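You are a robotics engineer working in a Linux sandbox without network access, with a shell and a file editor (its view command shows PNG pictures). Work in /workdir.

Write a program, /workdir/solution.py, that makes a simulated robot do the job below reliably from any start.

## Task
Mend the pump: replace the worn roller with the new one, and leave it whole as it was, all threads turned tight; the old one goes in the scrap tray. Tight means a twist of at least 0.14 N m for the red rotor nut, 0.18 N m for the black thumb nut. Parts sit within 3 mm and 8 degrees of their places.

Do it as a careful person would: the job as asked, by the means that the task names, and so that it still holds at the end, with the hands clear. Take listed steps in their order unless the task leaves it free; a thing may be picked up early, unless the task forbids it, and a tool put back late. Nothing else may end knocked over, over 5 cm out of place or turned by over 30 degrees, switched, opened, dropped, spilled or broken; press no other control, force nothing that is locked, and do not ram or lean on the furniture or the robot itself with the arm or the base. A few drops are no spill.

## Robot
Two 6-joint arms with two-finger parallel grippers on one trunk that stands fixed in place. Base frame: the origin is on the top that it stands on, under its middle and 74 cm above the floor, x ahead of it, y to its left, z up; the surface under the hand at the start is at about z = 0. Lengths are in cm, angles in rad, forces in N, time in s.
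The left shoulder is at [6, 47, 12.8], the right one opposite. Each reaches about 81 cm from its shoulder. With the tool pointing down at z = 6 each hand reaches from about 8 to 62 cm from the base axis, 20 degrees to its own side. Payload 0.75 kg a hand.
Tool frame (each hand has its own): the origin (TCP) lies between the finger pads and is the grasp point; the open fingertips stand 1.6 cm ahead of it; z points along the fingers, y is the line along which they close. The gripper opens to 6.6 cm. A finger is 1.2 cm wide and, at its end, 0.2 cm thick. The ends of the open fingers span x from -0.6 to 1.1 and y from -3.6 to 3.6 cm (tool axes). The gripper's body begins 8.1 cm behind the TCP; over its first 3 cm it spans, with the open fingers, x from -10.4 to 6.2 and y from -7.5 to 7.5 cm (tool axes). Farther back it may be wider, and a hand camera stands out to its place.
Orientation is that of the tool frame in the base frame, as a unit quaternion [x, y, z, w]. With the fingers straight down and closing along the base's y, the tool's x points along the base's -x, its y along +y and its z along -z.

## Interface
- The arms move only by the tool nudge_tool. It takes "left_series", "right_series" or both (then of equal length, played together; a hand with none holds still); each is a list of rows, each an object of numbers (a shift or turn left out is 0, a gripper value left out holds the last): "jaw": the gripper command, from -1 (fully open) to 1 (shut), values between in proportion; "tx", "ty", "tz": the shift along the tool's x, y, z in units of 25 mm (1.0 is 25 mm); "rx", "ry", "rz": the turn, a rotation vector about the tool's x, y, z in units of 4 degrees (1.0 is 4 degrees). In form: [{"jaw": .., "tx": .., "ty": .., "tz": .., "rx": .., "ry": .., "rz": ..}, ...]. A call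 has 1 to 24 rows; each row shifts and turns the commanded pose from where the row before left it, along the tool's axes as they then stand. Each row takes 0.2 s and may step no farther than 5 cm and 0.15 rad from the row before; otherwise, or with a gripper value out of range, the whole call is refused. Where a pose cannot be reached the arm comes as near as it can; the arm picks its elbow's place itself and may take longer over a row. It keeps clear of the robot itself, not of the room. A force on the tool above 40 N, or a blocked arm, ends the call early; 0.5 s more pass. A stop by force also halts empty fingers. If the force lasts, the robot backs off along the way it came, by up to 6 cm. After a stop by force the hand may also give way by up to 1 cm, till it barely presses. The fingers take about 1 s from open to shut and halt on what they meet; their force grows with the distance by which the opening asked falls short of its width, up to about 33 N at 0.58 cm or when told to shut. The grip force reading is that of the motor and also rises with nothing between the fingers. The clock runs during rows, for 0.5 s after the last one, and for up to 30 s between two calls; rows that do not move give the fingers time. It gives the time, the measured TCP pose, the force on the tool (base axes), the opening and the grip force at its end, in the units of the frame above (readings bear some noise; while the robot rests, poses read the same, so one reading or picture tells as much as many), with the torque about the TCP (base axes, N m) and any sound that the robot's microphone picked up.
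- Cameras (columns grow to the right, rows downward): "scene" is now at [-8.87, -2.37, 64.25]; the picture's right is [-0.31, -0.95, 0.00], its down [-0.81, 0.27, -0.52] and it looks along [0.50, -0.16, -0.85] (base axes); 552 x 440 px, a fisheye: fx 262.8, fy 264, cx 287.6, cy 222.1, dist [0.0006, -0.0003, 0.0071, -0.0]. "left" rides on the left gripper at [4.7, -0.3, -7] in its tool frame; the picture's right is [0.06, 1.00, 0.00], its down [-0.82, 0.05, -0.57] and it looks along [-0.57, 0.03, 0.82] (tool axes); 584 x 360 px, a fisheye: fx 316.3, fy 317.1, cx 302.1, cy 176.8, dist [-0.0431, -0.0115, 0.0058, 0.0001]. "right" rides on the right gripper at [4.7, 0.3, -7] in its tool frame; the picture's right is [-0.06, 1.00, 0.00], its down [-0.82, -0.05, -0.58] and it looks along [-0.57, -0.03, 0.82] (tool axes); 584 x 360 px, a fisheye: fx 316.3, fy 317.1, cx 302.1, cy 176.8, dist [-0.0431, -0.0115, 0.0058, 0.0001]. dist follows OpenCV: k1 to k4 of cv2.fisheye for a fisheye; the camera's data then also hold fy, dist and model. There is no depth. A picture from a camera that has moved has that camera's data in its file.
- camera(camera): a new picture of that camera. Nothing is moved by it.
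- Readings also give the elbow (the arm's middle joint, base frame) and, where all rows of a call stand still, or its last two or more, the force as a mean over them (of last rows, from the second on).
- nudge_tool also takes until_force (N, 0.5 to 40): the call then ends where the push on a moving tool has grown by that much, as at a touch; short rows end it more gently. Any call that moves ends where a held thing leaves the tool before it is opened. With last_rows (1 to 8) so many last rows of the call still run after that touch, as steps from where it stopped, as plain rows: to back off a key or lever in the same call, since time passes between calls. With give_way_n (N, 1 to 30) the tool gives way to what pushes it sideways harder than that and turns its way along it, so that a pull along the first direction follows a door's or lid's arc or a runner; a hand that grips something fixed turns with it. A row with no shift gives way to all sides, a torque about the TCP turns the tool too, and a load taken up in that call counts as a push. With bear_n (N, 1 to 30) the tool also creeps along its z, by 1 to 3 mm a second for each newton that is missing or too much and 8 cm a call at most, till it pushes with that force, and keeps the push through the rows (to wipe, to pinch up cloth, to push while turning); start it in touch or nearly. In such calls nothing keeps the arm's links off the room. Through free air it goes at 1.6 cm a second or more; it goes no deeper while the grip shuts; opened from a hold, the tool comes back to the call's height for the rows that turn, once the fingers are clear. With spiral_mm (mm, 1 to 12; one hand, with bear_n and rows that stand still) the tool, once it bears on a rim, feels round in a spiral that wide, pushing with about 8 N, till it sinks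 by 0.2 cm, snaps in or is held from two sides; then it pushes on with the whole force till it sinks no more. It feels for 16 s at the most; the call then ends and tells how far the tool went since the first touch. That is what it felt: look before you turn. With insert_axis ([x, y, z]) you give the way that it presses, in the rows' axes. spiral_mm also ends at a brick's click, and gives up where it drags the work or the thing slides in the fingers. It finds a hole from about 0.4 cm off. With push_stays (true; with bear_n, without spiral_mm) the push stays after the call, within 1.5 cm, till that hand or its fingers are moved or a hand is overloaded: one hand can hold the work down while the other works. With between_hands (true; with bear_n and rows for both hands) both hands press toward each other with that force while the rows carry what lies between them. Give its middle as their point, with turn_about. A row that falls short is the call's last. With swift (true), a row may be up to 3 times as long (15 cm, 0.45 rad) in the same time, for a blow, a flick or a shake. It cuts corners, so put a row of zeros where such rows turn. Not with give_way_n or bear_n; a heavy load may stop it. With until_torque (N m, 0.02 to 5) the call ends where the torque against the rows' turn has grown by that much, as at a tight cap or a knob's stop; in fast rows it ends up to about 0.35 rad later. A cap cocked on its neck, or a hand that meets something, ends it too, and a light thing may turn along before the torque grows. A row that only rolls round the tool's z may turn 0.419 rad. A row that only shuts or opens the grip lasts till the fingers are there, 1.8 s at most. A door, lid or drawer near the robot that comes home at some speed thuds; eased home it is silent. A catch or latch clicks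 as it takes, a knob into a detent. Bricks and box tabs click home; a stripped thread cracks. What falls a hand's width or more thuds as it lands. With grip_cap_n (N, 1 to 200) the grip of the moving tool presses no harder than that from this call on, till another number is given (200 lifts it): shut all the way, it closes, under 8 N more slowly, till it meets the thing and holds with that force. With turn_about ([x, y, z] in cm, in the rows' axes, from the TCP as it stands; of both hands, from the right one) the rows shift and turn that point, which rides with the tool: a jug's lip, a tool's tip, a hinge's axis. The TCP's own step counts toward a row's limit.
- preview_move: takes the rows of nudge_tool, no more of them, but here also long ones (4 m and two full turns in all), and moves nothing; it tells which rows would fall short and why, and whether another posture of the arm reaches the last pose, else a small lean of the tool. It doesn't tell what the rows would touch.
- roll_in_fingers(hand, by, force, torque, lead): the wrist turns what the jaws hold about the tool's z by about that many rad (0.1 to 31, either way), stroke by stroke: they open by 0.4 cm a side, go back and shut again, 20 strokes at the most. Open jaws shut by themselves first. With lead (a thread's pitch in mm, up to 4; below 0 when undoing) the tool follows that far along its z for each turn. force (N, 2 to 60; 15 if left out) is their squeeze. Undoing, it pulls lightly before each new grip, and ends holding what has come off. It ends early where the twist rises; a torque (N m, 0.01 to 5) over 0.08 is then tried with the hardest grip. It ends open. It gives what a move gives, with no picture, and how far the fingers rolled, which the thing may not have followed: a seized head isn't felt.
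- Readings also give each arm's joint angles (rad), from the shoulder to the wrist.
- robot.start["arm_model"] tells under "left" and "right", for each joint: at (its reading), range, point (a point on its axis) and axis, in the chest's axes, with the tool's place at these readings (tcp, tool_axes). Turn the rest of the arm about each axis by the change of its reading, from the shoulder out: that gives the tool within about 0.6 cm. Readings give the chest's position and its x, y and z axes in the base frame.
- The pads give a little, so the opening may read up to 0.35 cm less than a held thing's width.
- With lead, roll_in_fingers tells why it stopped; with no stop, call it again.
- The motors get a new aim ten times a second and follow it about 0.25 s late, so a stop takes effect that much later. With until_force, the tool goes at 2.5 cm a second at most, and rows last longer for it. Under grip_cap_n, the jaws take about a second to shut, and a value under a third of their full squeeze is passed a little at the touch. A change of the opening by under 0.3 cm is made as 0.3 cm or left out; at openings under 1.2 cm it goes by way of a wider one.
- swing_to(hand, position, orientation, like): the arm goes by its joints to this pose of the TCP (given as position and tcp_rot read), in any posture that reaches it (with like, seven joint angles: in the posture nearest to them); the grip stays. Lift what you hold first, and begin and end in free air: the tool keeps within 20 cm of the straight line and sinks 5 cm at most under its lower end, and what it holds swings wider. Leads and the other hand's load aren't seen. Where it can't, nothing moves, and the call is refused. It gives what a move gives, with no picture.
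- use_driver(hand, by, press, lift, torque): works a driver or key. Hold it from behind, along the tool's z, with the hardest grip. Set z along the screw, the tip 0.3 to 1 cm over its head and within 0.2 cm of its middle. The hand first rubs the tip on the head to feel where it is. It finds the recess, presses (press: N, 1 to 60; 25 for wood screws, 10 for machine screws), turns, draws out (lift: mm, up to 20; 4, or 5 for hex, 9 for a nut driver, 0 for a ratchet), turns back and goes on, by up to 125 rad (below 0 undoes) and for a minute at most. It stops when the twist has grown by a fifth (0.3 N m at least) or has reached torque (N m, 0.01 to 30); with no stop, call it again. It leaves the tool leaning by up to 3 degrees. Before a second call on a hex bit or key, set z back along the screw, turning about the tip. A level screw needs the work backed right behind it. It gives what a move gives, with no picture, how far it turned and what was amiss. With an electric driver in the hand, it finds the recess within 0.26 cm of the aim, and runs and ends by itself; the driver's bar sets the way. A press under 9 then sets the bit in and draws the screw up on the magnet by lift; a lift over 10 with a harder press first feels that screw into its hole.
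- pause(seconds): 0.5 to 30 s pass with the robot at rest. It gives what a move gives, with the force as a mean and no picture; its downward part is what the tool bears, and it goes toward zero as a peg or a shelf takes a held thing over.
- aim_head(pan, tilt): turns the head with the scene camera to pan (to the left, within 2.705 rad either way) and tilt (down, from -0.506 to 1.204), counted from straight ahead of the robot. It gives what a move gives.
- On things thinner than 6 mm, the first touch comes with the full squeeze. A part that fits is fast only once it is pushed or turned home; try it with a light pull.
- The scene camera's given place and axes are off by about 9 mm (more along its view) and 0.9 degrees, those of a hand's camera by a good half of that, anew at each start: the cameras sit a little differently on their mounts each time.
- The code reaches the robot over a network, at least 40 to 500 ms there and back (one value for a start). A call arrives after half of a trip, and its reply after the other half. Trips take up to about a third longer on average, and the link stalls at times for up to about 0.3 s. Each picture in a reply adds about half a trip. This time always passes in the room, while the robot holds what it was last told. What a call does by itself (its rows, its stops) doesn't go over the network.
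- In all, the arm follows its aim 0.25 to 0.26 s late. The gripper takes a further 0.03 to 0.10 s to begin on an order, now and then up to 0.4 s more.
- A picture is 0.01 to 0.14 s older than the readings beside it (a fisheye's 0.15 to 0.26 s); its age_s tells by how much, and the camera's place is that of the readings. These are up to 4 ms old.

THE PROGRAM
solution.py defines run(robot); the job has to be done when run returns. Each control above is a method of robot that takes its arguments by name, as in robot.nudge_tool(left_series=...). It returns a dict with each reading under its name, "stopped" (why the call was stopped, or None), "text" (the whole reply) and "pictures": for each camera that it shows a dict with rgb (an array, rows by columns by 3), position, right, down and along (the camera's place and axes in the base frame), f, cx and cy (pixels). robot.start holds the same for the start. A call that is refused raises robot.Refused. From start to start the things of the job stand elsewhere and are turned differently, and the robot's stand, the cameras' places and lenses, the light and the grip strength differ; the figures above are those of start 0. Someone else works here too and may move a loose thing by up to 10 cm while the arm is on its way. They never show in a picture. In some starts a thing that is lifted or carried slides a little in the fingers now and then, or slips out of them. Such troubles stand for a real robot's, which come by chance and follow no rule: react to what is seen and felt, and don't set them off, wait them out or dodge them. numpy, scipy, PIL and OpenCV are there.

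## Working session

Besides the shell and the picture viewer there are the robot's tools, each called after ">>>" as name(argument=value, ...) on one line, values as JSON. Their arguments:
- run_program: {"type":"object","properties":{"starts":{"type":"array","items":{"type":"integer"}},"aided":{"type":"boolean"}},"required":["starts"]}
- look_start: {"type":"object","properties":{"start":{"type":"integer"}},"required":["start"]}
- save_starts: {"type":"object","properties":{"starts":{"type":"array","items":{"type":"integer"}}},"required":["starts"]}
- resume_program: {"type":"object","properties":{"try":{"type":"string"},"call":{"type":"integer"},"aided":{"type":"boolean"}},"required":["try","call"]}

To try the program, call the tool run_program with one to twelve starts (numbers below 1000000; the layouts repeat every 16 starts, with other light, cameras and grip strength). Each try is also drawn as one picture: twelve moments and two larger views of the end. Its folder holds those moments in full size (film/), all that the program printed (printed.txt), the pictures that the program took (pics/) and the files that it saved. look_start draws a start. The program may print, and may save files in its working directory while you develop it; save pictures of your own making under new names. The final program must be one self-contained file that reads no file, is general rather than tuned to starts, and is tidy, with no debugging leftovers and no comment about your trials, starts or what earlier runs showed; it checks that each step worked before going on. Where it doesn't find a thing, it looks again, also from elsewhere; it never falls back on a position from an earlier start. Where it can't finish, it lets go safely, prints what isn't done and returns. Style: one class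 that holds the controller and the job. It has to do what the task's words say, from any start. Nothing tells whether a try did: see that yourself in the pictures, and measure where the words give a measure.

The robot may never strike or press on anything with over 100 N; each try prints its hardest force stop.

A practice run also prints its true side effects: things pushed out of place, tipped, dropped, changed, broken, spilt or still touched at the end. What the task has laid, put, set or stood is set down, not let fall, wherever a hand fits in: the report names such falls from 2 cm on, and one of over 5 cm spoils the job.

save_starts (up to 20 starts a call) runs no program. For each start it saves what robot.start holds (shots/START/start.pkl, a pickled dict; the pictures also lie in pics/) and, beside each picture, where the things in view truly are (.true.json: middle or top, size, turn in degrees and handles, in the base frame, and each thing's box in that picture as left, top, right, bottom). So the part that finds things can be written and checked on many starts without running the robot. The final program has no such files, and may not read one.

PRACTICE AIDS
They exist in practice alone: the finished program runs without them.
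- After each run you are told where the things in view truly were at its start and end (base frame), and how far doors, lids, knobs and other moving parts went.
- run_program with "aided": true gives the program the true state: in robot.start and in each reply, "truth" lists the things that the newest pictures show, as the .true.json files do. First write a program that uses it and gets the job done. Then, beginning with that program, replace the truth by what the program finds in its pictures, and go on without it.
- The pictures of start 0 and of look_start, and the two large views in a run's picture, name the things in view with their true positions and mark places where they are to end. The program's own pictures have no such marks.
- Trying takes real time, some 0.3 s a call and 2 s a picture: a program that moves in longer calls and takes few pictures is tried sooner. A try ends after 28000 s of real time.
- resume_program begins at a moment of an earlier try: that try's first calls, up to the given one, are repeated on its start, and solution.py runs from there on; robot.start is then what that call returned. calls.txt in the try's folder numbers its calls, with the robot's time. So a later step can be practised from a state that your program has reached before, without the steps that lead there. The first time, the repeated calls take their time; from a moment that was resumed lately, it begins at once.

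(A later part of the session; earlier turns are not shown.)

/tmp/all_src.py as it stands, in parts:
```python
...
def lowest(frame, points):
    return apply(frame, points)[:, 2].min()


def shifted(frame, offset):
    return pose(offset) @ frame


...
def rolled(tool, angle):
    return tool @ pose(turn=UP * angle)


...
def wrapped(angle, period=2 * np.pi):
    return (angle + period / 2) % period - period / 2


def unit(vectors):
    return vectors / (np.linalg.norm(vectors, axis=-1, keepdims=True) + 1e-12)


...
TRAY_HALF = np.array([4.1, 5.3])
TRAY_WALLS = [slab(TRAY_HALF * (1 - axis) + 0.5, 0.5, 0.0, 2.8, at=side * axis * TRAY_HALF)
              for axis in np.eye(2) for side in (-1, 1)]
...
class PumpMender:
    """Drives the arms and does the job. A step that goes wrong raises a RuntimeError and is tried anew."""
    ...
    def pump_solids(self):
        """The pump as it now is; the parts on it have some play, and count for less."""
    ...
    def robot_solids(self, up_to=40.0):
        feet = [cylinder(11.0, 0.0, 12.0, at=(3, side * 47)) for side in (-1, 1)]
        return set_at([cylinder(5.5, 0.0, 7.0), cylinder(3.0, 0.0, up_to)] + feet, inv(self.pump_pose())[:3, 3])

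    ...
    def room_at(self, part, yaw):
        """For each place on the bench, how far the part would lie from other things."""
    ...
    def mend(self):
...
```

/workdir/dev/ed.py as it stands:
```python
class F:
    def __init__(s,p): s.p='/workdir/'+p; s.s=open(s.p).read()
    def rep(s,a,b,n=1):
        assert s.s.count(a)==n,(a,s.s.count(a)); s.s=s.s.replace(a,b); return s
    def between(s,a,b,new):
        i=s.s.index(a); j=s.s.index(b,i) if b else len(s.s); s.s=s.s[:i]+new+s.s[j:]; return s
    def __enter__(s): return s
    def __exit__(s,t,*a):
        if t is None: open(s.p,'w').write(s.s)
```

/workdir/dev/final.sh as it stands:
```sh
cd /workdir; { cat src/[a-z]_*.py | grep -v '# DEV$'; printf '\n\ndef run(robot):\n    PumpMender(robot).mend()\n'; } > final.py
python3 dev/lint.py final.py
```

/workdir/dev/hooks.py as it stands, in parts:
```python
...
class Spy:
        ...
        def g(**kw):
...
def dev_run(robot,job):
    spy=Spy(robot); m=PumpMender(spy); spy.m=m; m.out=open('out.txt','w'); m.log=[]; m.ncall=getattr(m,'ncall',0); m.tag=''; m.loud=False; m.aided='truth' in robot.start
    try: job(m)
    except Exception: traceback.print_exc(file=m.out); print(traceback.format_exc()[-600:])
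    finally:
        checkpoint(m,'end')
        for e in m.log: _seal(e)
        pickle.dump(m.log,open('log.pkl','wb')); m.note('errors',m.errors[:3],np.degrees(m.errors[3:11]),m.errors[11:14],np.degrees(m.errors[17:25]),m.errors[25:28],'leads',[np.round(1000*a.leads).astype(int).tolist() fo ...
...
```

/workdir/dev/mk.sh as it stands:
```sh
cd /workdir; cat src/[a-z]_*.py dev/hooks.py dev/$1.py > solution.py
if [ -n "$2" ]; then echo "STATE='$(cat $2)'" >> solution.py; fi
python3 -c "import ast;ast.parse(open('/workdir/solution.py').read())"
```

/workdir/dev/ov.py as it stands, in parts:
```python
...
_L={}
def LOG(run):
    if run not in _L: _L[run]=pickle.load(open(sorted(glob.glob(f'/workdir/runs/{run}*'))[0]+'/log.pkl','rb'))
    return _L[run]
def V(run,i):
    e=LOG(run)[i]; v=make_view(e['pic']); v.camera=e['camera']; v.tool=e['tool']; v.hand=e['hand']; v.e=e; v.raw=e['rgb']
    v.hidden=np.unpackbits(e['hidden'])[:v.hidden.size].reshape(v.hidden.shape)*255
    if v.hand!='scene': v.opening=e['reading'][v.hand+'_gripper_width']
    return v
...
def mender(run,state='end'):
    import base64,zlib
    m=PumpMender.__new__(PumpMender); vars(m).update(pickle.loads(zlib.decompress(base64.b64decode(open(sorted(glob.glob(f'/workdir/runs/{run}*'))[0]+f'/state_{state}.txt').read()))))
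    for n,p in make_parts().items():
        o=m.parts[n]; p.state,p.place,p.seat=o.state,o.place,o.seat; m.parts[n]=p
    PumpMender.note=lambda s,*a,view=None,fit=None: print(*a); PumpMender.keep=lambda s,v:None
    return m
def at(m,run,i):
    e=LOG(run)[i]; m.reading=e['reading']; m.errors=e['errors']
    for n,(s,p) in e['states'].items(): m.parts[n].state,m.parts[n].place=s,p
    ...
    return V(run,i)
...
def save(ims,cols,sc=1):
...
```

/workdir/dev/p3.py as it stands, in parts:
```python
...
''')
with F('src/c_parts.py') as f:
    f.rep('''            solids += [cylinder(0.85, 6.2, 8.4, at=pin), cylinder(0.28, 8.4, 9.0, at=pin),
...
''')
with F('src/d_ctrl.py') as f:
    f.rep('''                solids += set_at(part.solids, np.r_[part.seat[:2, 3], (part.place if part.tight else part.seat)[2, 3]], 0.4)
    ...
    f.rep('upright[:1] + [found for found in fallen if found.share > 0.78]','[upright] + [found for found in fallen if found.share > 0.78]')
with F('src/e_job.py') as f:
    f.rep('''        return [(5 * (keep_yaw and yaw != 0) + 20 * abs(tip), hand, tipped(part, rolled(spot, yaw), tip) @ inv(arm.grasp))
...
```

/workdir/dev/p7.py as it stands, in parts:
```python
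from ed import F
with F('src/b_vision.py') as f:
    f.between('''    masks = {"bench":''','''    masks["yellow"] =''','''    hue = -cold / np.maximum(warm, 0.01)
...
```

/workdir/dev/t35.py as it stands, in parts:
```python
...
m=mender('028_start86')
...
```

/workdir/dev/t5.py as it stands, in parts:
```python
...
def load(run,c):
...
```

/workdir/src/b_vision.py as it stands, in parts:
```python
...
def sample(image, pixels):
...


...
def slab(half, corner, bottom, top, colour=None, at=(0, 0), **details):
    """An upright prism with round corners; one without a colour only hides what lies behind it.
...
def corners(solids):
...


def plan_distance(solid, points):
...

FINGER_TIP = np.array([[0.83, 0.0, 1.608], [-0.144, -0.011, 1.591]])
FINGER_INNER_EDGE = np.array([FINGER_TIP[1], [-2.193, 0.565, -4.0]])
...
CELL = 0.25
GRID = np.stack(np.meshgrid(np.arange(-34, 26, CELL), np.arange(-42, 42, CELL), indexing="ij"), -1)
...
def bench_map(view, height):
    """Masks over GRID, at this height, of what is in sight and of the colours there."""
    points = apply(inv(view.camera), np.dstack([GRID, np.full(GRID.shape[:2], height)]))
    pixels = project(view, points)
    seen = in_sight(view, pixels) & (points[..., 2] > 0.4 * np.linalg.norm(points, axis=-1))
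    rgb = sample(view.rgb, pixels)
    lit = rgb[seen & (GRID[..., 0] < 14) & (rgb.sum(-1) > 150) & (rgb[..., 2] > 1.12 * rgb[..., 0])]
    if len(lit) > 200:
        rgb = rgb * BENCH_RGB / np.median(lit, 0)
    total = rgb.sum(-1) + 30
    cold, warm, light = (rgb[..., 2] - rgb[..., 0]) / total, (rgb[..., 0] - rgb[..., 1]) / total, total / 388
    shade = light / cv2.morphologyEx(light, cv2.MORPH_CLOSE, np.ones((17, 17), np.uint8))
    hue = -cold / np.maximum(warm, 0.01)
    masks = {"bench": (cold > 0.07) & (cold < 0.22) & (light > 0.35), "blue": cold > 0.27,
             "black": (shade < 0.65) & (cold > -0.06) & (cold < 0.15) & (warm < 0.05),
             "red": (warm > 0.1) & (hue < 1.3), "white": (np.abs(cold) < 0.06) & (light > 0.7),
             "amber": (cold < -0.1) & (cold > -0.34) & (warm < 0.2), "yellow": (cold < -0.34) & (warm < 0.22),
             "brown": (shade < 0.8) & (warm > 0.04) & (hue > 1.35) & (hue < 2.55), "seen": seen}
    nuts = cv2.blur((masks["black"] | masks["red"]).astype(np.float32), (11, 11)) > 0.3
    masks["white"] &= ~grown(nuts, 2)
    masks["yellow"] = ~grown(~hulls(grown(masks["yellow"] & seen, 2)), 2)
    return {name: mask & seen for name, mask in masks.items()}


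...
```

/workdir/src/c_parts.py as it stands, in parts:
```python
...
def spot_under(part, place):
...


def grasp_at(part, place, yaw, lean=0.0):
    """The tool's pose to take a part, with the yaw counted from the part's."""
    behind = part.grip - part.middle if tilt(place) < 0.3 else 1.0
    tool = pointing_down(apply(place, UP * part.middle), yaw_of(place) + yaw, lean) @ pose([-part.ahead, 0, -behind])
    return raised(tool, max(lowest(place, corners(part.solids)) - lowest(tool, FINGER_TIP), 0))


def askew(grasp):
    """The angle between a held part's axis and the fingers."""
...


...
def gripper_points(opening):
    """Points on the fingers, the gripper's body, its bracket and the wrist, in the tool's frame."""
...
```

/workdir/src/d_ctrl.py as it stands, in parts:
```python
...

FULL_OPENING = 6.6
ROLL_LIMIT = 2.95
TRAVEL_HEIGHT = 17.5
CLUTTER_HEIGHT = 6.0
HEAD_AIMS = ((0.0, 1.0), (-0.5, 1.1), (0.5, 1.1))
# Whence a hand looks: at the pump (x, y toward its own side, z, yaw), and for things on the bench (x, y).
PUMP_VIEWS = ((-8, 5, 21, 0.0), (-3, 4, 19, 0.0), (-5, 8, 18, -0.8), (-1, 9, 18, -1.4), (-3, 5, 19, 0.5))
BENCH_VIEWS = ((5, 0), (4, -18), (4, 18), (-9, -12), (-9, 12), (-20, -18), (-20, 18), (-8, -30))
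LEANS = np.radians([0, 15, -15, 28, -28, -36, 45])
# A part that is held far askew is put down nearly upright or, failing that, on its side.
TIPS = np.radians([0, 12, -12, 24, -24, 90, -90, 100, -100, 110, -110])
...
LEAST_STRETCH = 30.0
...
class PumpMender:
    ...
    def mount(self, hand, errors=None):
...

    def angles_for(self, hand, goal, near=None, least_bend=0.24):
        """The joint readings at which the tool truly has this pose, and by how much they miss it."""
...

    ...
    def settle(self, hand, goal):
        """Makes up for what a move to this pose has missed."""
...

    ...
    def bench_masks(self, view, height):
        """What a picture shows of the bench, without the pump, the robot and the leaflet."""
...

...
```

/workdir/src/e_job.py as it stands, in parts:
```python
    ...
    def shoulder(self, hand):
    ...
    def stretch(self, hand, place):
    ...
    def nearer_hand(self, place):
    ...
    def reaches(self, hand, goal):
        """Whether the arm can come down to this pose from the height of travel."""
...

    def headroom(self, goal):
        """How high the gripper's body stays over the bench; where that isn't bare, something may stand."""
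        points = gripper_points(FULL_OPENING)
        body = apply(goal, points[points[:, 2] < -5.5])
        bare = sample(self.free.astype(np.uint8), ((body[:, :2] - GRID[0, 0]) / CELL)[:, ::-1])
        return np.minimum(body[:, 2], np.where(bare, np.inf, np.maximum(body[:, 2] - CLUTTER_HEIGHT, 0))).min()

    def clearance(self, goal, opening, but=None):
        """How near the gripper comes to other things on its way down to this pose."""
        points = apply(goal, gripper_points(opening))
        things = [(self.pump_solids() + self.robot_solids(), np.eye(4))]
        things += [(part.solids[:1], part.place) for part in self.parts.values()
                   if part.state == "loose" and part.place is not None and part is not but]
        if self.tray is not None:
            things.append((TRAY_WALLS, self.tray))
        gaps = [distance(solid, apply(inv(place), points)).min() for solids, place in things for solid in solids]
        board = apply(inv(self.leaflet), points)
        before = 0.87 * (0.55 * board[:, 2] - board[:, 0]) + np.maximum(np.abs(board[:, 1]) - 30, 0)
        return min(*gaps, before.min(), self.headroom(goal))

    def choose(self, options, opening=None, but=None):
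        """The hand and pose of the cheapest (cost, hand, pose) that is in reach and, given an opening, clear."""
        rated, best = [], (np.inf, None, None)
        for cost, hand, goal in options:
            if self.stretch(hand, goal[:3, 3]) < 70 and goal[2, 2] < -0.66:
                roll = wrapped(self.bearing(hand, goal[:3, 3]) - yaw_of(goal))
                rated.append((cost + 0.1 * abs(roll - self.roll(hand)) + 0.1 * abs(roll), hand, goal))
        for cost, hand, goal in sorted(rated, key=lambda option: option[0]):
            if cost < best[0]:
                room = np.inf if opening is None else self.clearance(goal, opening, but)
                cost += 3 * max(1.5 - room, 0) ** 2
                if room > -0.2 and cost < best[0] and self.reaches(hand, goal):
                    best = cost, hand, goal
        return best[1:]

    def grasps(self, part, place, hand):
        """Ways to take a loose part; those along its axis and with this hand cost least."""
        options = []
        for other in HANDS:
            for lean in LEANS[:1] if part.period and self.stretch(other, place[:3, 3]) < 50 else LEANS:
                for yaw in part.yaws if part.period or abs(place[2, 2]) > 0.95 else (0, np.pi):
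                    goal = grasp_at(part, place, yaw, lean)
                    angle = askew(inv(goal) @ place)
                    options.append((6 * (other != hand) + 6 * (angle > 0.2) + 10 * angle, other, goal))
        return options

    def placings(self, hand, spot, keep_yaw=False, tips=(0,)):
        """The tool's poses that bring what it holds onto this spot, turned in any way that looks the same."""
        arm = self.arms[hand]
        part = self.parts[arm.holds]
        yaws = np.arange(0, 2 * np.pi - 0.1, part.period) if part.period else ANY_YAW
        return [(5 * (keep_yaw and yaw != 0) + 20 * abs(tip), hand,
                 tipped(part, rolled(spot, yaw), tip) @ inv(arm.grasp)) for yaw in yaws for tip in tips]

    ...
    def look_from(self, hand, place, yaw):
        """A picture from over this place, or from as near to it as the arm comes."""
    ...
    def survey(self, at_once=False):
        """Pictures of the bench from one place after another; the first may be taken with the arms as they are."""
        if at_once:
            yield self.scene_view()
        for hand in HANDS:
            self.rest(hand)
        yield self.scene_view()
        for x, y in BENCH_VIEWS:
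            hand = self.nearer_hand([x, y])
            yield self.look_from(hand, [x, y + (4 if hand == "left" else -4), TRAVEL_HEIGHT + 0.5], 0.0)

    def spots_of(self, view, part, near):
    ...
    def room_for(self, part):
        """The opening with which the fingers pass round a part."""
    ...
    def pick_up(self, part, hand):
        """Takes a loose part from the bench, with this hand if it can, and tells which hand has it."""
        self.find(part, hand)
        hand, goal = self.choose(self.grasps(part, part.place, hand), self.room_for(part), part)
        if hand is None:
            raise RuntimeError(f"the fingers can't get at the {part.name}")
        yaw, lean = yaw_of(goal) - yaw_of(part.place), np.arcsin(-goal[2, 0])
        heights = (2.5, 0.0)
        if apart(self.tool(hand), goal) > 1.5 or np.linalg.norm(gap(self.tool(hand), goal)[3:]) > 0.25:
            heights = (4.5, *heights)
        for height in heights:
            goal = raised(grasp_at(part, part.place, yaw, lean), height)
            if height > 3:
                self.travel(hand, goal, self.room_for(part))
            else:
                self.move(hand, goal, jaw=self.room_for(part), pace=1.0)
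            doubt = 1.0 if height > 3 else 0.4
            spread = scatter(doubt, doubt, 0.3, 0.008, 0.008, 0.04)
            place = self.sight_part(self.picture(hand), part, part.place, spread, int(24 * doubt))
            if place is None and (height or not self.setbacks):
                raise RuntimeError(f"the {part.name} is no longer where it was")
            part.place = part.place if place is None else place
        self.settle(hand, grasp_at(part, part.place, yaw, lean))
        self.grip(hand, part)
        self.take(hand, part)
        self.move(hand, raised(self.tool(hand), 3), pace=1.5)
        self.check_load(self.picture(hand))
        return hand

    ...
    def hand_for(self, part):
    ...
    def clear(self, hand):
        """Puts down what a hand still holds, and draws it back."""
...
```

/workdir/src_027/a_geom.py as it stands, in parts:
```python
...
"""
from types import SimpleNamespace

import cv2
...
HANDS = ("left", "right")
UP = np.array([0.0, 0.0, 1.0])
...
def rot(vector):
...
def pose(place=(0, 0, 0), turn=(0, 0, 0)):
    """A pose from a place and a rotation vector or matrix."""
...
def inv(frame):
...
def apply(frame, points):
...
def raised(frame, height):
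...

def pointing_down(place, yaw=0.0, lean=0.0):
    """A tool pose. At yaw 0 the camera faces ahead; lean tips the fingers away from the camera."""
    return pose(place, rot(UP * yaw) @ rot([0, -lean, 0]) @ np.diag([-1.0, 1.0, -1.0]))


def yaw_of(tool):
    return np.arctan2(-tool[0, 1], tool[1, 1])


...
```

View /workdir/view/b.png

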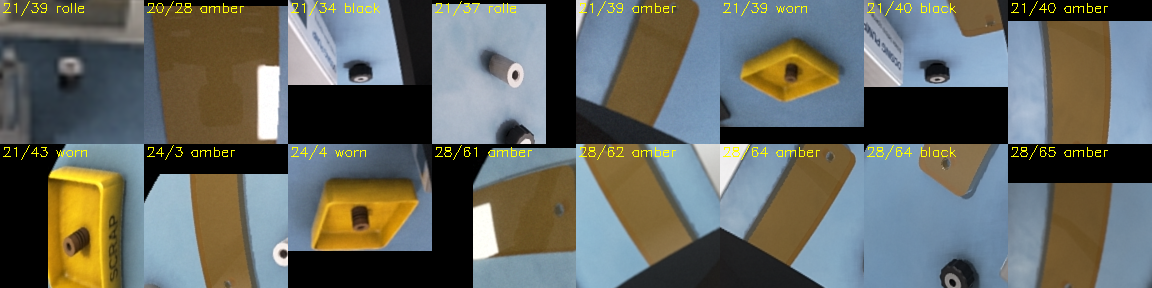

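View /workdir/view/a.png

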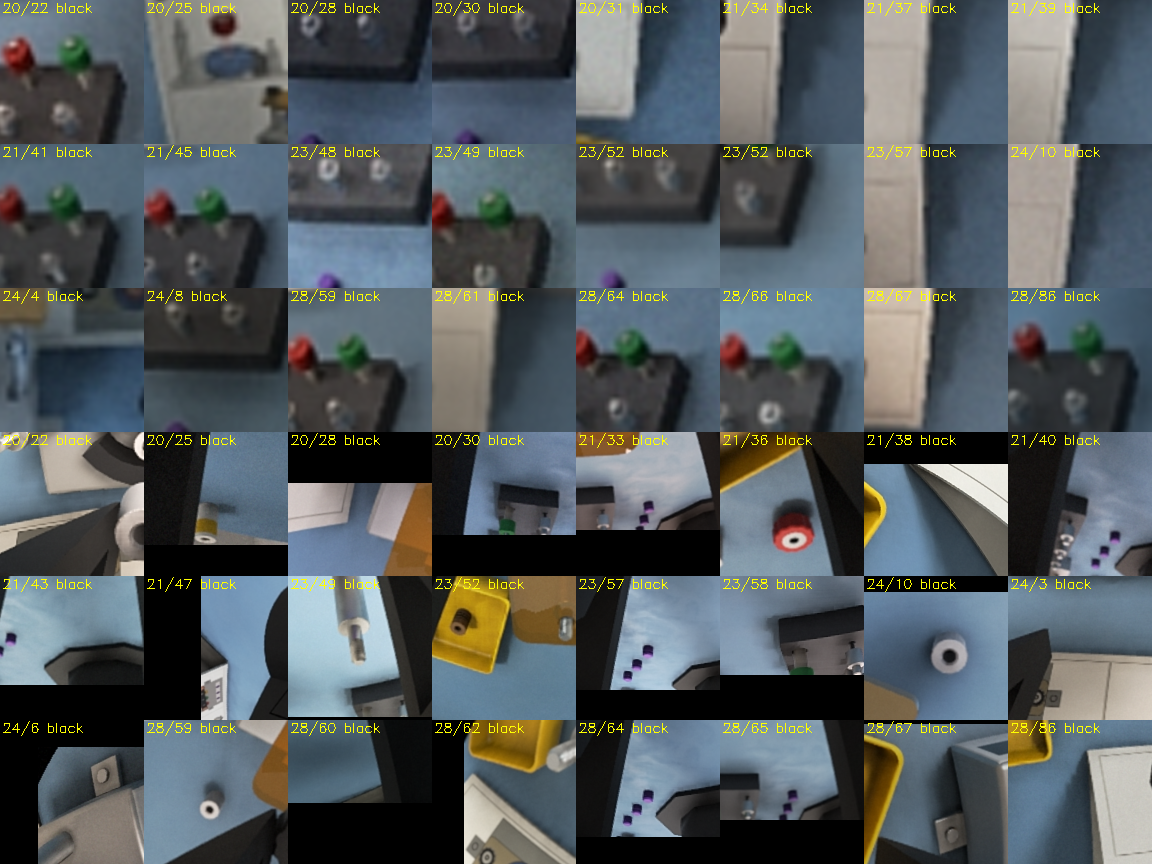

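```bash
cd /workdir && grep -n "lean\|LEANS" src/*.py | cut -c1-170; cat > dev/p8.py <<'E'
from ed import F
with F('src/b_vision.py') as f:
    f.rep('(11, 11)) > 0.3\n','(11, 11)) > 0.36\n')
with F('src/a_geom.py') as f:
    f.between('def pointing_down','def yaw_of','''def pointing_down(place, yaw=0.0, lean=0.0, side=0.0):
    """A tool pose. At yaw 0 the camera faces ahead; lean tips the fingers away from it, and side to the left."""
    return pose(place, rot(UP * yaw) @ rot([side, -lean, 0]) @ np.diag([-1.0, 1.0, -1.0]))


''')
    f.rep('''from types import SimpleNamespace
''','''from itertools import product
from types import SimpleNamespace
''')
with F('src/c_parts.py') as f:
    f.rep('def grasp_at(part, place, yaw, lean=0.0):','def grasp_at(part, place, yaw, *leans):')
    f.rep('''    tool = pointing_down(apply(place, UP * part.middle), yaw_of(place) + yaw, lean) @ pose([-part.ahead, 0, -behind])
''','''    tool = pointing_down(apply(place, UP * part.middle), yaw_of(place) + yaw, *leans) @ pose([-part.ahead, 0, -behind])
''')
with F('src/d_ctrl.py') as f:
    f.rep('''LEANS = np.radians([0, 15, -15, 28, -28, -36, 45])
''','''LEANS = np.radians([0, 15, -15, 22, -22, 28, -28, -36, 45])
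SIDE_LEANS = np.radians([0, 10, -10])
''')
    f.between('# Whence a hand looks','LEANS = np.radians([0, 15','''# Whence a hand looks: at the pump (x, y toward its own side, z, yaw), and for things on the bench (x, y, yaw).
PUMP_VIEWS = ((-8, 5, 21, 0.0), (-3, 4, 19, 0.0), (-5, 8, 18, -0.8), (-1, 9, 18, -1.4), (-3, 5, 19, 0.5))
BENCH_VIEWS = ((5, -4, 0.0), (4, -22, 0.0), (-9, -16, 0.0), (-8, -34, 0.0), (-20, -22, 0.0), (-12, -10, np.pi),
               (4, 22, 0.0), (-9, 16, 0.0), (-20, 22, 0.0), (-12, 10, np.pi))
''')
with F('src/e_job.py') as f:
    f.rep('''                if room > -0.2 and cost < best[0] and self.reaches(hand, goal):''','''                if room > -0.2 - 0.1 * self.setbacks and cost < best[0] and self.reaches(hand, goal):''')
    f.between('''        options = []
        for other in HANDS:''','''    def placings''','''        options, upright = [], abs(place[2, 2]) > 0.95
        yaws = part.yaws if part.period or upright else (0, np.pi)
        sides = SIDE_LEANS if upright and not part.period else [0]
        for other in HANDS:
            leans = [0] if part.period and self.stretch(other, place[:3, 3]) < 50 else LEANS
            for angles in product(yaws, leans, sides):
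                goal = grasp_at(part, place, *angles)
                angle = askew(inv(goal) @ place)
                options.append((6 * (other != hand) + 6 * (angle > 0.15) + 10 * angle, other, goal))
        return options

''')
    f.rep('''        for x, y in BENCH_VIEWS:
            hand = self.nearer_hand([x, y])
            yield self.look_from(hand, [x, y + (4 if hand == "left" else -4), TRAVEL_HEIGHT + 0.5], 0.0)
''','''        for x, y, yaw in BENCH_VIEWS:
            yield self.look_from(self.nearer_hand([x, y]), [x, y, TRAVEL_HEIGHT + 0.5], yaw)
''')
    f.rep('''        yaw, lean = yaw_of(goal) - yaw_of(part.place), np.arcsin(-goal[2, 0])
        heights = (2.5, 0.0)
''','''        hold, heights = inv(spot_under(part, part.place)) @ goal, (2.5, 0.0)
        self.note("   hold", hand, np.round(np.degrees([yaw_of(goal), np.arcsin(-goal[2, 0]), np.arcsin(goal[2, 1])])), round(self.clearance(goal, self.room_for(part), part), 2))  # DEV
''')
    f.rep('raised(grasp_at(part, part.place, yaw, lean), height)','raised(spot_under(part, part.place) @ hold, height)')
    f.rep('self.settle(hand, grasp_at(part, part.place, yaw, lean))','self.settle(hand, spot_under(part, part.place) @ hold)')
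E
dev/R p8.py; sh dev/final.sh; cat > dev/t38.py <<'E'
from ov import *
import time,ov
for run in sorted(glob.glob('/workdir/runs/02[138]_*')):
    r=os.path.basename(run); L=LOG(r); m=mender(r,'07'); m.setbacks=0
    i=[k for k,e in enumerate(L) if e['tag']=='fit the new roller' and e['states']['new roller'][1] is not None][0]; at(m,r,i); part=m.parts['new roller']
    t=time.time(); h,g=m.choose(m.grasps(part,part.place,m.hand_for(m.parts['disc'])),3.0,part)
    print(r[4:],int(r[9:])%16,part.place[:2,3],h,m.hand_for(m.parts['disc']),g is not None and (np.round(np.degrees([yaw_of(g),np.arcsin(-g[2,0]),np.arcsin(g[2,1])])),round(float(m.clearance(g,3.0,part)),2)),round(time.time()-t,1))
    ov._L.clear()
E
dev/R t38.py | sort -k2 -n | sed 's/array//'; dev/R t35.py scene | grep -E 'roller|black'; python3 - <<'E'
import json,glob
d=json.load(open(glob.glob('/workdir/shots/0/pics/*scene*.true.json')[0]))
for t in d['things']:
    if any(k in t['name'] for k in('piston','block','nozzle','cylinder')): print(t['name'],t.get('centre'),t.get('foot_top_z'))
E
```

```text
src/a_geom.py:77:def pointing_down(place, yaw=0.0, lean=0.0):
src/a_geom.py:78:    """A tool pose. At yaw 0 the camera faces ahead; lean tips the fingers away from the camera."""
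src/a_geom.py:79:    return pose(place, rot(UP * yaw) @ rot([0, -lean, 0]) @ np.diag([-1.0, 1.0, -1.0]))
src/c_parts.py:79:def grasp_at(part, place, yaw, lean=0.0):
src/c_parts.py:82:    tool = pointing_down(apply(place, UP * part.middle), yaw_of(place) + yaw, lean) @ pose([-part.ahead, 0, -behind])
src/d_ctrl.py:12:LEANS = np.radians([0, 15, -15, 28, -28, -36, 45])
src/d_ctrl.py:22:# Nearer to its shoulder than this, the hand makes the upper arm lean back, where a wall may be.
src/e_job.py:63:            for lean in LEANS[:1] if part.period and self.stretch(other, place[:3, 3]) < 50 else LEANS:
src/e_job.py:65:                    goal = grasp_at(part, place, yaw, lean)
src/e_job.py:297:        yaw, lean = yaw_of(goal) - yaw_of(part.place), np.arcsin(-goal[2, 0])
src/e_job.py:302:            goal = raised(grasp_at(part, part.place, yaw, lean), height)
src/e_job.py:313:        self.settle(hand, grasp_at(part, part.place, yaw, lean))
unused in rows {'self'}
unused in best_fit {'self'}
unused in room_for {'self'}
unused in yaws_at_pump {'self'}
unused globals []
undefined set()
unknown self attrs set()
1760 lines
start32 0 [ 8.77 -8.69] right left (([-165.,   -0.,    0.]), 0.25) 0.9
start48 0 [ 8.83 -8.73] right left (([-165.,   -0.,    0.]), 0.32) 0.8
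start64 0 [ 8.78 -8.73] right left (([-60.,  -0.,   0.]), 0.3) 0.9
start33 1 [-21.25  -0.1 ] right right (([-30.,  -0.,   0.]), 1.68) 0.3
start49 1 [-21.33  -0.1 ] right right (([-30.,  -0.,   0.]), 1.74) 0.3
start65 1 [-21.26  -0.1 ] right right (([-30.,  -0.,   0.]), 1.7) 0.4
start34 2 [8.85 2.86] left left (([-165.,   -0.,    0.]), 0.41) 0.4
start66 2 [8.82 2.98] left left (([-165.,   -0.,    0.]), 0.35) 0.4
start51 3 [-8.86  3.36] left left (([-165.,   -0.,    0.]), 0.71) 0.4
start67 3 [-8.89  3.38] left left (([-165.,   -0.,    0.]), 0.74) 0.4
start36 4 [-16.58  -4.26] left left (([-75.,  -0.,   0.]), 1.61) 0.3
start52 4 [-16.51  -4.21] left left (([-75.,  -0.,   0.]), 2.53) 0.3
start68 4 [-16.62  -4.3 ] left left (([-75.,  -0.,   0.]), 2.47) 0.4
start37 5 [-14.62 -10.34] right left (([60., -0.,  0.]), 3.24) 0.6
start38 6 [  1.15 -14.88] right right (([-60.,  -0.,   0.]), 1.63) 0.3
start54 6 [  1.18 -14.99] right right (([-60.,  -0.,   0.]), 1.74) 0.3
start70 6 [  1.15 -14.92] right right (([-60.,  -0.,   0.]), 1.67) 0.3
start86 6 [  1.14 -14.92] right right (([-60.,  -0.,   0.]), 1.66) 0.3
start39 7 [  7.11 -11.11] right left (([105.,  -0.,   0.]), 0.59) 0.6
start40 8 [ -9.   -23.98] right right (([45., -0.,  0.]), 3.36) 0.3
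start56 8 [ -8.92 -24.  ] right right (([60., -0.,  0.]), 3.15) 0.3
start41 9 [  4.78 -11.84] right right (([-45.,  -0.,   0.]), 1.0) 0.4
start57 9 [  4.78 -11.8 ] right right (([-45.,  -0.,   0.]), 0.98) 0.4
start58 10 [ 0.55 13.67] left right (([90., -0.,  0.]), 1.11) 0.5
start43 11 [ 4.34 15.59] left left (([-166.,  -15.,   10.]), 0.84) 0.8
start59 11 [ 4.45 15.57] left left (([-166.,  -15.,   10.]), 1.0) 0.7
start60 12 [ -0.81 -14.54] right right (([-75.,  -0.,   0.]), 1.52) 0.4
start45 13 [10.01 -1.12] left left (([103., -22.,  10.]), 0.26) 1.7
start61 13 [ 9.78 -0.96] left left (([103., -22.,  10.]), 0.26) 1.7
start62 14 [10.4   4.17] right right (([62., 22., 10.]), 0.0) 2.4
start47 15 [ -5.72 -16.7 ] right left (([15., -0.,  0.]), 1.67) 0.5
start63 15 [ -5.75 -16.64] right left (([15., -0.,  0.]), 1.53) 0.5
scene black thumb nut missed 0 of 448 ; fallen 0 of 4 ; false/pic 0.92
scene roller missed 0 of 178 ; fallen 0 of 0 ; false/pic 0.66
scene worn roller missed 0 of 63 ; fallen 0 of 4 ; false/pic 0.04
filling nozzle [27.2, 40.2, 3.4] [0.4, 6.3]
green piston [32.2, 40.2, 4.0] [0.4, 7.5]
filling nozzle [27.2, 45.0, 3.4] [0.4, 6.3]
red piston [32.2, 45.0, 4.0] [0.4, 7.5]
grey parts block [29.7, 45.0, 1.4] [0.0, 2.8]
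purple nozzle cap [19.7, 45.0, 0.8] [0.0, 1.6]
```

```bash
cd /workdir && cat > dev/p9.py <<'E'
from ed import F
with F('src/d_ctrl.py') as f:
    f.rep('CLUTTER_HEIGHT = 6.0','CLUTTER_HEIGHT = 7.5')
with F('src/c_parts.py') as f:
    f.s=f.s.rstrip('\n')+'''


GRIPPER_BODY = np.array([point for point in gripper_points(FULL_OPENING) if point[2] < -5.5])
'''
with F('src/d_ctrl.py') as f:
    f.rep('FULL_OPENING = 6.6\n','')
with F('src/b_vision.py') as f:
    f.rep('FINGER_TIP = np','FULL_OPENING = 6.6\nFINGER_TIP = np')
with F('src/e_job.py') as f:
    f.between('    def headroom(self','    def clearance(','''    def overhang(self, goal):
        """How deep the gripper's body comes down where the bench isn't known to be bare."""
        body = apply(goal, GRIPPER_BODY)
        bare = sample(self.free.astype(np.uint8), ((body[:, :2] - GRID[0, 0]) / CELL)[:, ::-1])
        return (CLUTTER_HEIGHT - body[bare == 0, 2]).max(initial=0)

''')
    f.rep('before.min(), self.headroom(goal))','before.min(), lowest(goal, GRIPPER_BODY))')
    f.rep('''                cost += 3 * max(1.5 - room, 0) ** 2
''','''                cost += 3 * max(1.5 - room, 0) ** 2 + self.overhang(goal)
''')
    f.between('''            for angles in product(yaws''','''        return options''','''            for yaw, lean, side in product(yaws, leans, sides):
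                goal = grasp_at(part, place, yaw, lean, side)
                angle = askew(inv(goal) @ place)
                options.append((6 * (other != hand) + 6 * (angle > 0.15) + 10 * (angle + abs(side)), other, goal))
''')
E
dev/R p9.py; sh dev/final.sh | tail -4; dev/R t38.py | sort -k2 -n | sed 's/array//' | awk '!s[$2]++ || $2>=11'; cat > dev/t39.py <<'E'
from ov import *
ims=[]
for r in('028_start86','028_start64'):
    m=mender(r); v=at(m,r,[i for i,e in enumerate(LOG(r)) if e['hand']=='scene'][0]); m.setbacks=0
    v=V(r,0); v.camera=m.scene_fix@v.given; sc=m.bench_masks(v,1)['seen']; cov=np.zeros(sc.shape,int)
    w=at(m,r,3)
    for x,y,yaw in BENCH_VIEWS:
        h=m.nearer_hand([x,y]); place=np.array([x,y,18.]); away=place[:2]-m.shoulder(h); st=np.clip(np.linalg.norm(away),LEAST_STRETCH,61.5-.45*18); place[:2]=m.shoulder(h)+st*unit(away)
        g=pointing_down(place,yaw); w.camera=g@m.mount('right'); cov+=m.bench_masks(w,1)['seen']
        a,miss=m.angles_for(h,g); print(h,place,round(miss,2),round(wrapped(a[5]),2),round(m.clearance(g,6.6),1))
    im=np.dstack([sc*200,np.minimum(cov,3)*80,0*cov]).astype(np.uint8)[::-1,::-1]; ims.append(im)
save(ims,2,1.5)
E
dev/R t39.py
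```

```text
unused globals []
undefined set()
unknown self attrs set()
1762 lines
start32 0 [ 8.77 -8.69] right left (([-165.,   -0.,    0.]), 0.25) 0.6
start33 1 [-21.25  -0.1 ] right right (([-30.,  -0.,   0.]), 1.68) 0.4
start34 2 [8.85 2.86] left left (([-165.,   -0.,    0.]), 0.41) 0.4
start51 3 [-8.86  3.36] left left (([-165.,   -0.,    0.]), 0.71) 0.5
start36 4 [-16.58  -4.26] left left (([-75.,  -0.,   0.]), 1.61) 0.4
start37 5 [-14.62 -10.34] right left (([60., -0.,  0.]), 3.24) 0.6
start38 6 [  1.15 -14.88] right right (([-60.,  -0.,   0.]), 1.63) 0.3
start39 7 [  7.11 -11.11] right left (([105.,  -0.,   0.]), 0.59) 0.5
start40 8 [ -9.   -23.98] right right (([45., -0.,  0.]), 3.36) 0.3
start41 9 [  4.78 -11.84] right right (([-45.,  -0.,   0.]), 1.0) 0.4
start58 10 [ 0.55 13.67] left right (([90., -0.,  0.]), 1.11) 0.6
start43 11 [ 4.34 15.59] left left (([-180.,  -15.,    0.]), 0.64) 0.7
start59 11 [ 4.45 15.57] left left (([180., -15.,   0.]), 0.81) 0.6
start60 12 [ -0.81 -14.54] right right (([-75.,  -0.,   0.]), 1.52) 0.4
start45 13 [10.01 -1.12] left left (([-60.,  15.,   0.]), -0.13) 1.7
start61 13 [ 9.78 -0.96] left left (([103., -22.,  10.]), 0.28) 2.0
start62 14 [10.4   4.17] left right (([ 90., -22.,   0.]), 0.67) 2.6
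start47 15 [ -5.72 -16.7 ] right left (([15., -0.,  0.]), 1.67) 0.6
start63 15 [ -5.75 -16.64] right left (([15., -0.,  0.]), 1.53) 0.6
right [ 5. -4. 18.] 0.0 0.88 3.0
right [  4. -22.  18.] 0.0 0.57 8.0
right [ -9. -16.  18.] 0.0 0.97 6.8
right [  1.12 -30.73  18.  ] 0.0 0.37 11.1
right [-16.52 -12.79  18.  ] 0.0 1.24 11.3
right [-12. -10.  18.] 0.0 -2.0 7.8
left [ 4. 22. 18.] 0.0 0.75 5.2
left [-9. 16. 18.] 0.0 1.07 6.8
left [-20.  22.  18.] 0.0 1.28 8.6
left [-12.  10.  18.] 0.0 -1.95 7.8
right [ 4.52 -4.79 18.  ] 0.0 1.01 2.9
right [  4. -22.  18.] 0.0 0.8 8.2
right [ -9. -16.  18.] 0.0 1.17 6.8
right [ -2.84 -28.37  18.  ] 0.0 0.82 13.4
right [-19.85 -20.66  18.  ] 0.0 1.45 7.1
right [-12. -10.  18.] 0.0 -1.85 4.0
left [ 4. 22. 18.] 0.0 0.68 8.2
left [-9. 16. 18.] 0.0 1.11 6.8
left [-18.98  13.74  18.  ] 0.0 1.45 7.4
left [-12.  10.  18.] 0.0 -1.88 7.8
```

View /workdir/view/a.png

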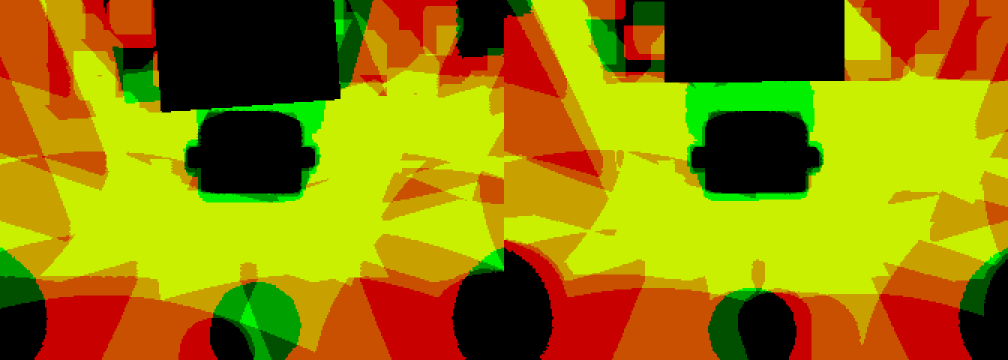

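```bash
cd /workdir && cat > dev/p10.py <<'E'
from ed import F
with F('src/e_job.py') as f:
    f.rep("cost += 3 * max(1.5 - room, 0) ** 2 + self.overhang(goal)","cost += 3 * max(1.5 - room, 0) ** 2 + 20 * max(0.2 - room, 0) + self.overhang(goal)")
E
dev/R p10.py; cat > dev/t40.py <<'E'
from ov import *
import ov
n=0
for run in sorted(glob.glob('/workdir/runs/0[12][0-9]_*')):
    r=os.path.basename(run)
    if r[:3] in('024','025','026','027','022') or not os.path.exists(run+'/log.pkl'): continue
    try: L=LOG(r)
    except Exception: continue
    if len(L)<40 or 'truth' not in L[0] or not L[0]['truth']: ov._L.clear(); continue
    n+=1; c=np.r_[np.round((L[-1]['errors'][:2]-[29.7,3])/5)*5+[29.7,3],0]; last={}
    for i,e in enumerate(L):
        T=[t for t in e['truth'] or [] if 'centre' in t and t['centre'][2]<1.6]
        for t in T:
            k=t['name']
            if not any(x in k for x in('nut','roller','disc','guard','tray')): continue
            p=np.array(t['centre'])-c
            if k=='black thumb nut': k+=' L' if p[1]>(0 if 'k2' not in last else 0) else ' R'
            held=any(a and a.split()[-1] in k for a,g in e['holds'].values())
            if k in last and np.linalg.norm(p[:2]-last[k][0][:2])>1.5 and not any(a and a.split()[-1] in k for f in L[last[k][2]:i+1] for a,g in f['holds'].values()) and not ('black' in k and np.linalg.norm(p[:2]-last[k][0][:2])>10.5):
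                print(r,k,last[k][0][:2],'->',p[:2],round(np.linalg.norm(p[:2]-last[k][0][:2]),1),'yaw',last[k][1],t['yaw'],e['tag'])
            last[k]=(p,t['yaw'],i)
    ov._L.clear()
print(n,'runs')
E
dev/R t40.py
```

```text
014_start8 blue rotor disc [-21.7 -13.8] -> [-16.4  -7.9] 7.9 yaw -89.0 -82.0 fit the disc
018_start0 roller [-0.9 24. ] -> [ 3.1 30.6] 7.7 yaw -120.0 -120.0 fit the new roller
018_start10 black thumb nut R [ -6.9 -14. ] -> [-11.7 -15.5] 5.0 yaw 111.0 111.0 fit the right thumb nut
018_start15 roller [ -5.6 -16.8] -> [ -4.  -26.4] 9.7 yaw 175.0 175.0 fit the new roller
018_start4 blue rotor disc [-21.9  -9. ] -> [-24.3  -4.2] 5.4 yaw -91.0 -93.0 fit the disc
020_start22 amber pump guard [-14.   -6.9] -> [-23.3  -3.7] 9.8 yaw -90.0 -84.0 fit the guard
020_start27 roller [-1.4 25.8] -> [ 2.7 20.1] 7.0 yaw 101.0 87.0 fit the new roller
020_start29 red rotor nut [ 4.1 17. ] -> [10.8  9.6] 10.0 yaw -55.0 -55.0 fit the rotor nut
020_start30 blue rotor disc [ -7.  -22.8] -> [ -9.8 -27.9] 5.8 yaw -86.0 -82.0 fit the disc
021_start34 red rotor nut [ 0. 17.] -> [ 7.5 20.7] 8.4 yaw -47.0 -48.0 fit the rotor nut
021_start47 roller [-20.5  -9.3] -> [-25.   -2.2] 8.4 yaw -155.0 -164.0 fit the new roller
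023_start58 roller [-20.    7.8] -> [-23.1  13.6] 6.6 yaw -127.0 -128.0 fit the new roller
028_start64 black thumb nut R [ -8.9 -13. ] -> [-11.7  -8. ] 5.7 yaw 93.0 93.0 fit the right thumb nut
028_start66 black thumb nut L [-6.9 14. ] -> [-11.1   6.7] 8.4 yaw 106.0 106.0 fit the left thumb nut
028_start86 red rotor nut [-20.2  10. ] -> [-23.3  15.6] 6.4 yaw 116.0 116.0 fit the rotor nut
53 runs
```

```bash
cd /workdir && cat > dev/t41.py <<'E'
from ov import *
import ov,time
rng=np.random.default_rng(int(sys.argv[1])); N=int(sys.argv[2]); tot=0; bad=0
runs=sorted(glob.glob('/workdir/runs/02[18]_*'))[int(sys.argv[1])%2::2]
for run in runs:
    r=os.path.basename(run); L=LOG(r); m=mender(r,'07'); m.setbacks=0
    i=[k for k,e in enumerate(L) if e['tag']=='fit the new roller' and e['states']['new roller'][1] is not None][0]; at(m,r,i); ov._L.clear()
    order=['new roller','disc','rotor nut','guard','right thumb nut','left thumb nut']
    for name in order:
        part=m.parts[name]; home=part.place.copy(); k=0; hand=m.hand_for(part if name!='new roller' else m.parts['disc'])
        while k<N:
            a=rng.uniform(0,7); d=rng.uniform(5,10); part.place=rolled(shifted(home,d*np.array([np.cos(a),np.sin(a),0])),rng.uniform(-.25,.25)); pts=apply(part.place,corners(part.solids[:1]))
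            things=[(m.pump_solids()+m.robot_solids(),np.eye(4)),(TRAY_WALLS+[slab(TRAY_HALF,.5,0,2)],m.tray)]+[(p.solids[:1],p.place) for p in m.parts.values() if p is not part and p.state=='loose']
            g=min(min(plan_distance(s,apply(inv(P),pts)).min() for S,P in things for s in S),-apply(inv(m.leaflet),pts)[:,0].max())
            if g<1.5: continue
            k+=1; tot+=1; res=[]
            for m.setbacks in (0,4):
                h,G=m.choose(m.grasps(part,part.place,hand),m.room_for(part),part); res.append(h)
                if h: break
            m.setbacks=0
            if res[0] is None or m.clearance(G,m.room_for(part),part)<0: bad+=res[-1] is None; print(r[4:],int(r[9:])%16,name,home[:2,3],part.place[:2,3],'gap',round(g,1),'stretch',[round(float(m.stretch(x,part.place[:3,3]))) for x in HANDS],res,G is not None and round(m.clearance(G,m.room_for(part),part),2),flush=True)
        part.place=home; part.state='fitted'; part.place=part.seat
print(tot,'tried',bad,'without a grasp')
E
(dev/R t41.py 0 6 > /tmp/g0.txt 2>&1 &  sleep 2; dev/R t41.py 1 6 > /tmp/g1.txt 2>&1; wait); cat /tmp/g0.txt /tmp/g1.txt
```

```text
start63 15 guard [-13.88   1.01] [-23.44  -0.2 ] gap 2.5 stretch [45, 50] [None, None] False
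432 tried 1 without a grasp
start33 1 guard [-14.02  -3.  ] [-20.69   1.79] gap 1.6 stretch [52, 43] [None, None] False
start33 1 guard [-14.02  -3.  ] [-20.72   0.41] gap 2.5 stretch [53, 41] [None, None] False
start40 8 disc [-20.03 -11.83] [-27.89  -8.45] gap 2.4 stretch [58, 37] ['right'] -0.03
start40 8 guard [-14.03   0.08] [-19.25   0.47] gap 1.7 stretch [49, 46] [None, None] False
start40 8 guard [-14.03   0.08] [-19.43   5.84] gap 2.0 stretch [43, 51] [None, None] False
start62 14 guard [-13.89   0.07] [-23.45  -1.37] gap 1.7 stretch [50, 44] [None, None] False
start64 0 guard [-13.96   0.26] [-10.62   4.91] gap 1.9 stretch [41, 57] [None, None] False
start64 0 guard [-13.96   0.26] [-19.11  -0.9 ] gap 2.6 stretch [45, 49] [None, None] False
start64 0 guard [-13.96   0.26] [-19.47  -7.52] gap 1.5 stretch [52, 43] [None, None] False
start66 2 guard [-15.93   8.  ] [-18.96  -1.09] gap 2.2 stretch [45, 49] [None, None] False
start86 6 disc [-23.98  -3.89] [-30.18  -2.11] gap 1.7 stretch [56, 38] ['right'] -0.14
432 tried 9 without a grasp
```

```bash
cd /workdir && cat > dev/p11.py <<'E'
from ed import F
with F('src/e_job.py') as f:
    f.between('''    def grasps(self''','''    def placings''','''    def grasps(self, part, place, hand):
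        """Ways to take a loose part; those by its middle, along its axis and with this hand cost least."""
        options, upright = [], abs(place[2, 2]) > 0.95
        yaws = part.yaws if part.period or upright else (0, np.pi)
        sides = SIDE_LEANS if upright and not part.period else [0]
        offsets = np.unique(np.ptp(part.solids[0].half) * np.linspace(-1, 1, 5))
        for other in HANDS:
            leans = [0] if part.period and self.stretch(other, place[:3, 3]) < 50 else LEANS
            for offset, yaw, lean, side in product(offsets, yaws, leans, sides):
                goal = grasp_at(part, place @ pose([0, offset, 0]), yaw, lean, side)
                angle = askew(inv(goal) @ place)
                cost = 6 * (other != hand) + 6 * (angle > 0.15 or offset != 0) + 10 * (angle + abs(side)) + abs(offset)
                options.append((cost, other, goal))
        return options

''')
E
dev/R p11.py; sed "s/    for name in order:/    for name in order:\n        N=int(sys.argv[2])*(name=='guard')/" dev/t41.py > dev/t42.py; (dev/R t42.py 0 40 > /tmp/g0.txt 2>&1 &  sleep 2; dev/R t42.py 1 40 > /tmp/g1.txt 2>&1; wait); cat /tmp/g0.txt /tmp/g1.txt; grep CHECKPOINT runs/028_start64/out.txt | tr '\n' ' '; grep CHECKPOINT runs/028_start61/out.txt | tail -2;  grep CHECKPOINT runs/028_start86/out.txt | tail -2
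```

```text
start32 0 guard [-13.97   0.02] [-18.38  -4.47] gap 3.2 stretch [49, 46] ['left'] -0.07
start32 0 guard [-13.97   0.02] [-17.65  -4.68] gap 3.8 stretch [49, 46] ['left'] -0.11
start32 0 guard [-13.97   0.02] [-19.18  -3.22] gap 2.1 stretch [47, 47] ['left'] -0.12
start32 0 guard [-13.97   0.02] [-11.24   4.29] gap 1.7 stretch [42, 56] ['left'] -0.02
start32 0 guard [-13.97   0.02] [-19.37  -2.54] gap 2.1 stretch [47, 48] [None, 'left'] -0.39
start39 7 guard [-13.87  -0.01] [-10.34  -3.61] gap 1.8 stretch [51, 50] [None, None] False
start39 7 guard [-13.87  -0.01] [-11.09   4.88] gap 2.7 stretch [43, 57] ['left'] -0.06
start41 9 guard [-14.01  -0.15] [-23.16   2.77] gap 3.1 stretch [47, 48] ['right'] -0.0
start41 9 guard [-14.01  -0.15] [-22.9   3.5] gap 3.5 stretch [46, 49] ['right'] -0.18
start41 9 guard [-14.01  -0.15] [-10.32   3.48] gap 2.0 stretch [49, 52] [None, None] False
start63 15 guard [-13.88   1.01] [-22.56  -1.8 ] gap 3.7 stretch [47, 48] ['left'] -0.13
start67 3 guard [-15.94   9.97] [-11.23   2.29] gap 2.0 stretch [44, 54] ['left'] -0.19
480 tried 2 without a grasp
start36 4 guard [-13.95   7.92] [-10.31   2.46] gap 1.8 stretch [45, 56] [None, 'right'] -0.6
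start40 8 guard [-14.03   0.08] [-18.83   3.06] gap 2.0 stretch [46, 48] [None, 'right'] -0.32
start40 8 guard [-14.03   0.08] [-10.67  -4.17] gap 2.2 stretch [55, 43] [None, 'right'] -0.28
start47 15 guard [-14.     0.99] [-23.38  -1.72] gap 2.9 stretch [46, 48] ['left'] -0.03
start60 12 guard [-14.06  -0.15] [-19.7    2.96] gap 2.1 stretch [46, 48] [None, 'right'] -0.58
start60 12 guard [-14.06  -0.15] [-20.08   4.65] gap 2.1 stretch [45, 50] [None, None] False
start60 12 guard [-14.06  -0.15] [-19.41   0.21] gap 2.5 stretch [49, 45] [None, 'right'] -0.42
start64 0 guard [-13.96   0.26] [-10.25   3.7 ] gap 2.0 stretch [42, 55] [None, None] False
480 tried 2 without a grasp
[6] CHECKPOINT 16 after call 6 [16] CHECKPOINT 15 after call 16 [27] CHECKPOINT 14 after call 27 [58] CHECKPOINT 13 after call 58 [93] CHECKPOINT 12 after call 93 [111] CHECKPOINT 11 after call 111 [143] CHECKPOINT 10 after call 143 [161] CHECKPOINT 09 after call 161 [163] CHECKPOINT 08 after call 163 [202] CHECKPOINT 07 after call 202 [253] CHECKPOINT 06 after call 253 [277] CHECKPOINT 05 after call 277 [326] CHECKPOINT 04 after call 326 [347] CHECKPOINT 03 after call 347 [425] CHECKPOINT 02 after call 425 [475] CHECKPOINT 01 after call 475 [479] CHECKPOINT 00 after call 479 [480] CHECKPOINT end after call 480 [200] CHECKPOINT 07 after call 200
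[216] CHECKPOINT end after call 216
[233] CHECKPOINT 05 after call 233
[336] CHECKPOINT end after call 336
```

```bash
cd /workdir && cat > dev/e18.py <<'E'

# stress: wrong beliefs about where parts lie, and awkward grasps
def _rng(self):
    if not hasattr(self,'rng'): self.rng=np.random.default_rng(int(abs(self.robot.start['pictures']['scene']['rgb'].astype(int).sum()))); self.awk=None
    return self.rng
_refit=PumpMender.refit
def _refit2(self,part):
    r=_rng(self)
    if not self.setbacks:
        self.awk=part.name if r.random()<(0.8 if part.name=='guard' else 0.35) and part.name!='disc' else None
        if part.place is not None and part.state=='loose':
            for _ in range(50):
                a,d=r.uniform(0,7),r.uniform(5,10); p=rolled(shifted(part.place,d*np.array([np.cos(a),np.sin(a),0])),r.uniform(-.25,.25))
                if self.room_at(part,0)[tuple(np.clip(np.round((p[:2,3]-GRID[0,0])/CELL).astype(int),0,239))]>0.5: break
            self.note('!! FOOL',part.name,part.place[:2,3],p[:2,3],self.awk); part.place=p
    return _refit(self,part)
PumpMender.refit=_refit2
_grasps=PumpMender.grasps
def _grasps2(self,part,place,hand):
    o=_grasps(self,part,place,hand)
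    if getattr(self,'awk',None)==part.name:
        if part.name=='guard': o=[(c+20*(abs((inv(place)@g)[1,3])<4),h,g) for c,h,g in o]
        else: o=[(c+20*(abs(g[2,1])<0.1),h,g) for c,h,g in o]
    return o
PumpMender.grasps=_grasps2
_take=PumpMender.take
def _take2(self,hand,part):
    self.awk=None; _take(self,hand,part)
PumpMender.take=_take2
def run(robot): dev_run(robot,lambda m:m.mend())
E
sh dev/final.sh | tail -4; sh dev/mk.sh e18
```

```text
unused globals []
undefined set()
unknown self attrs set()
1764 lines
```

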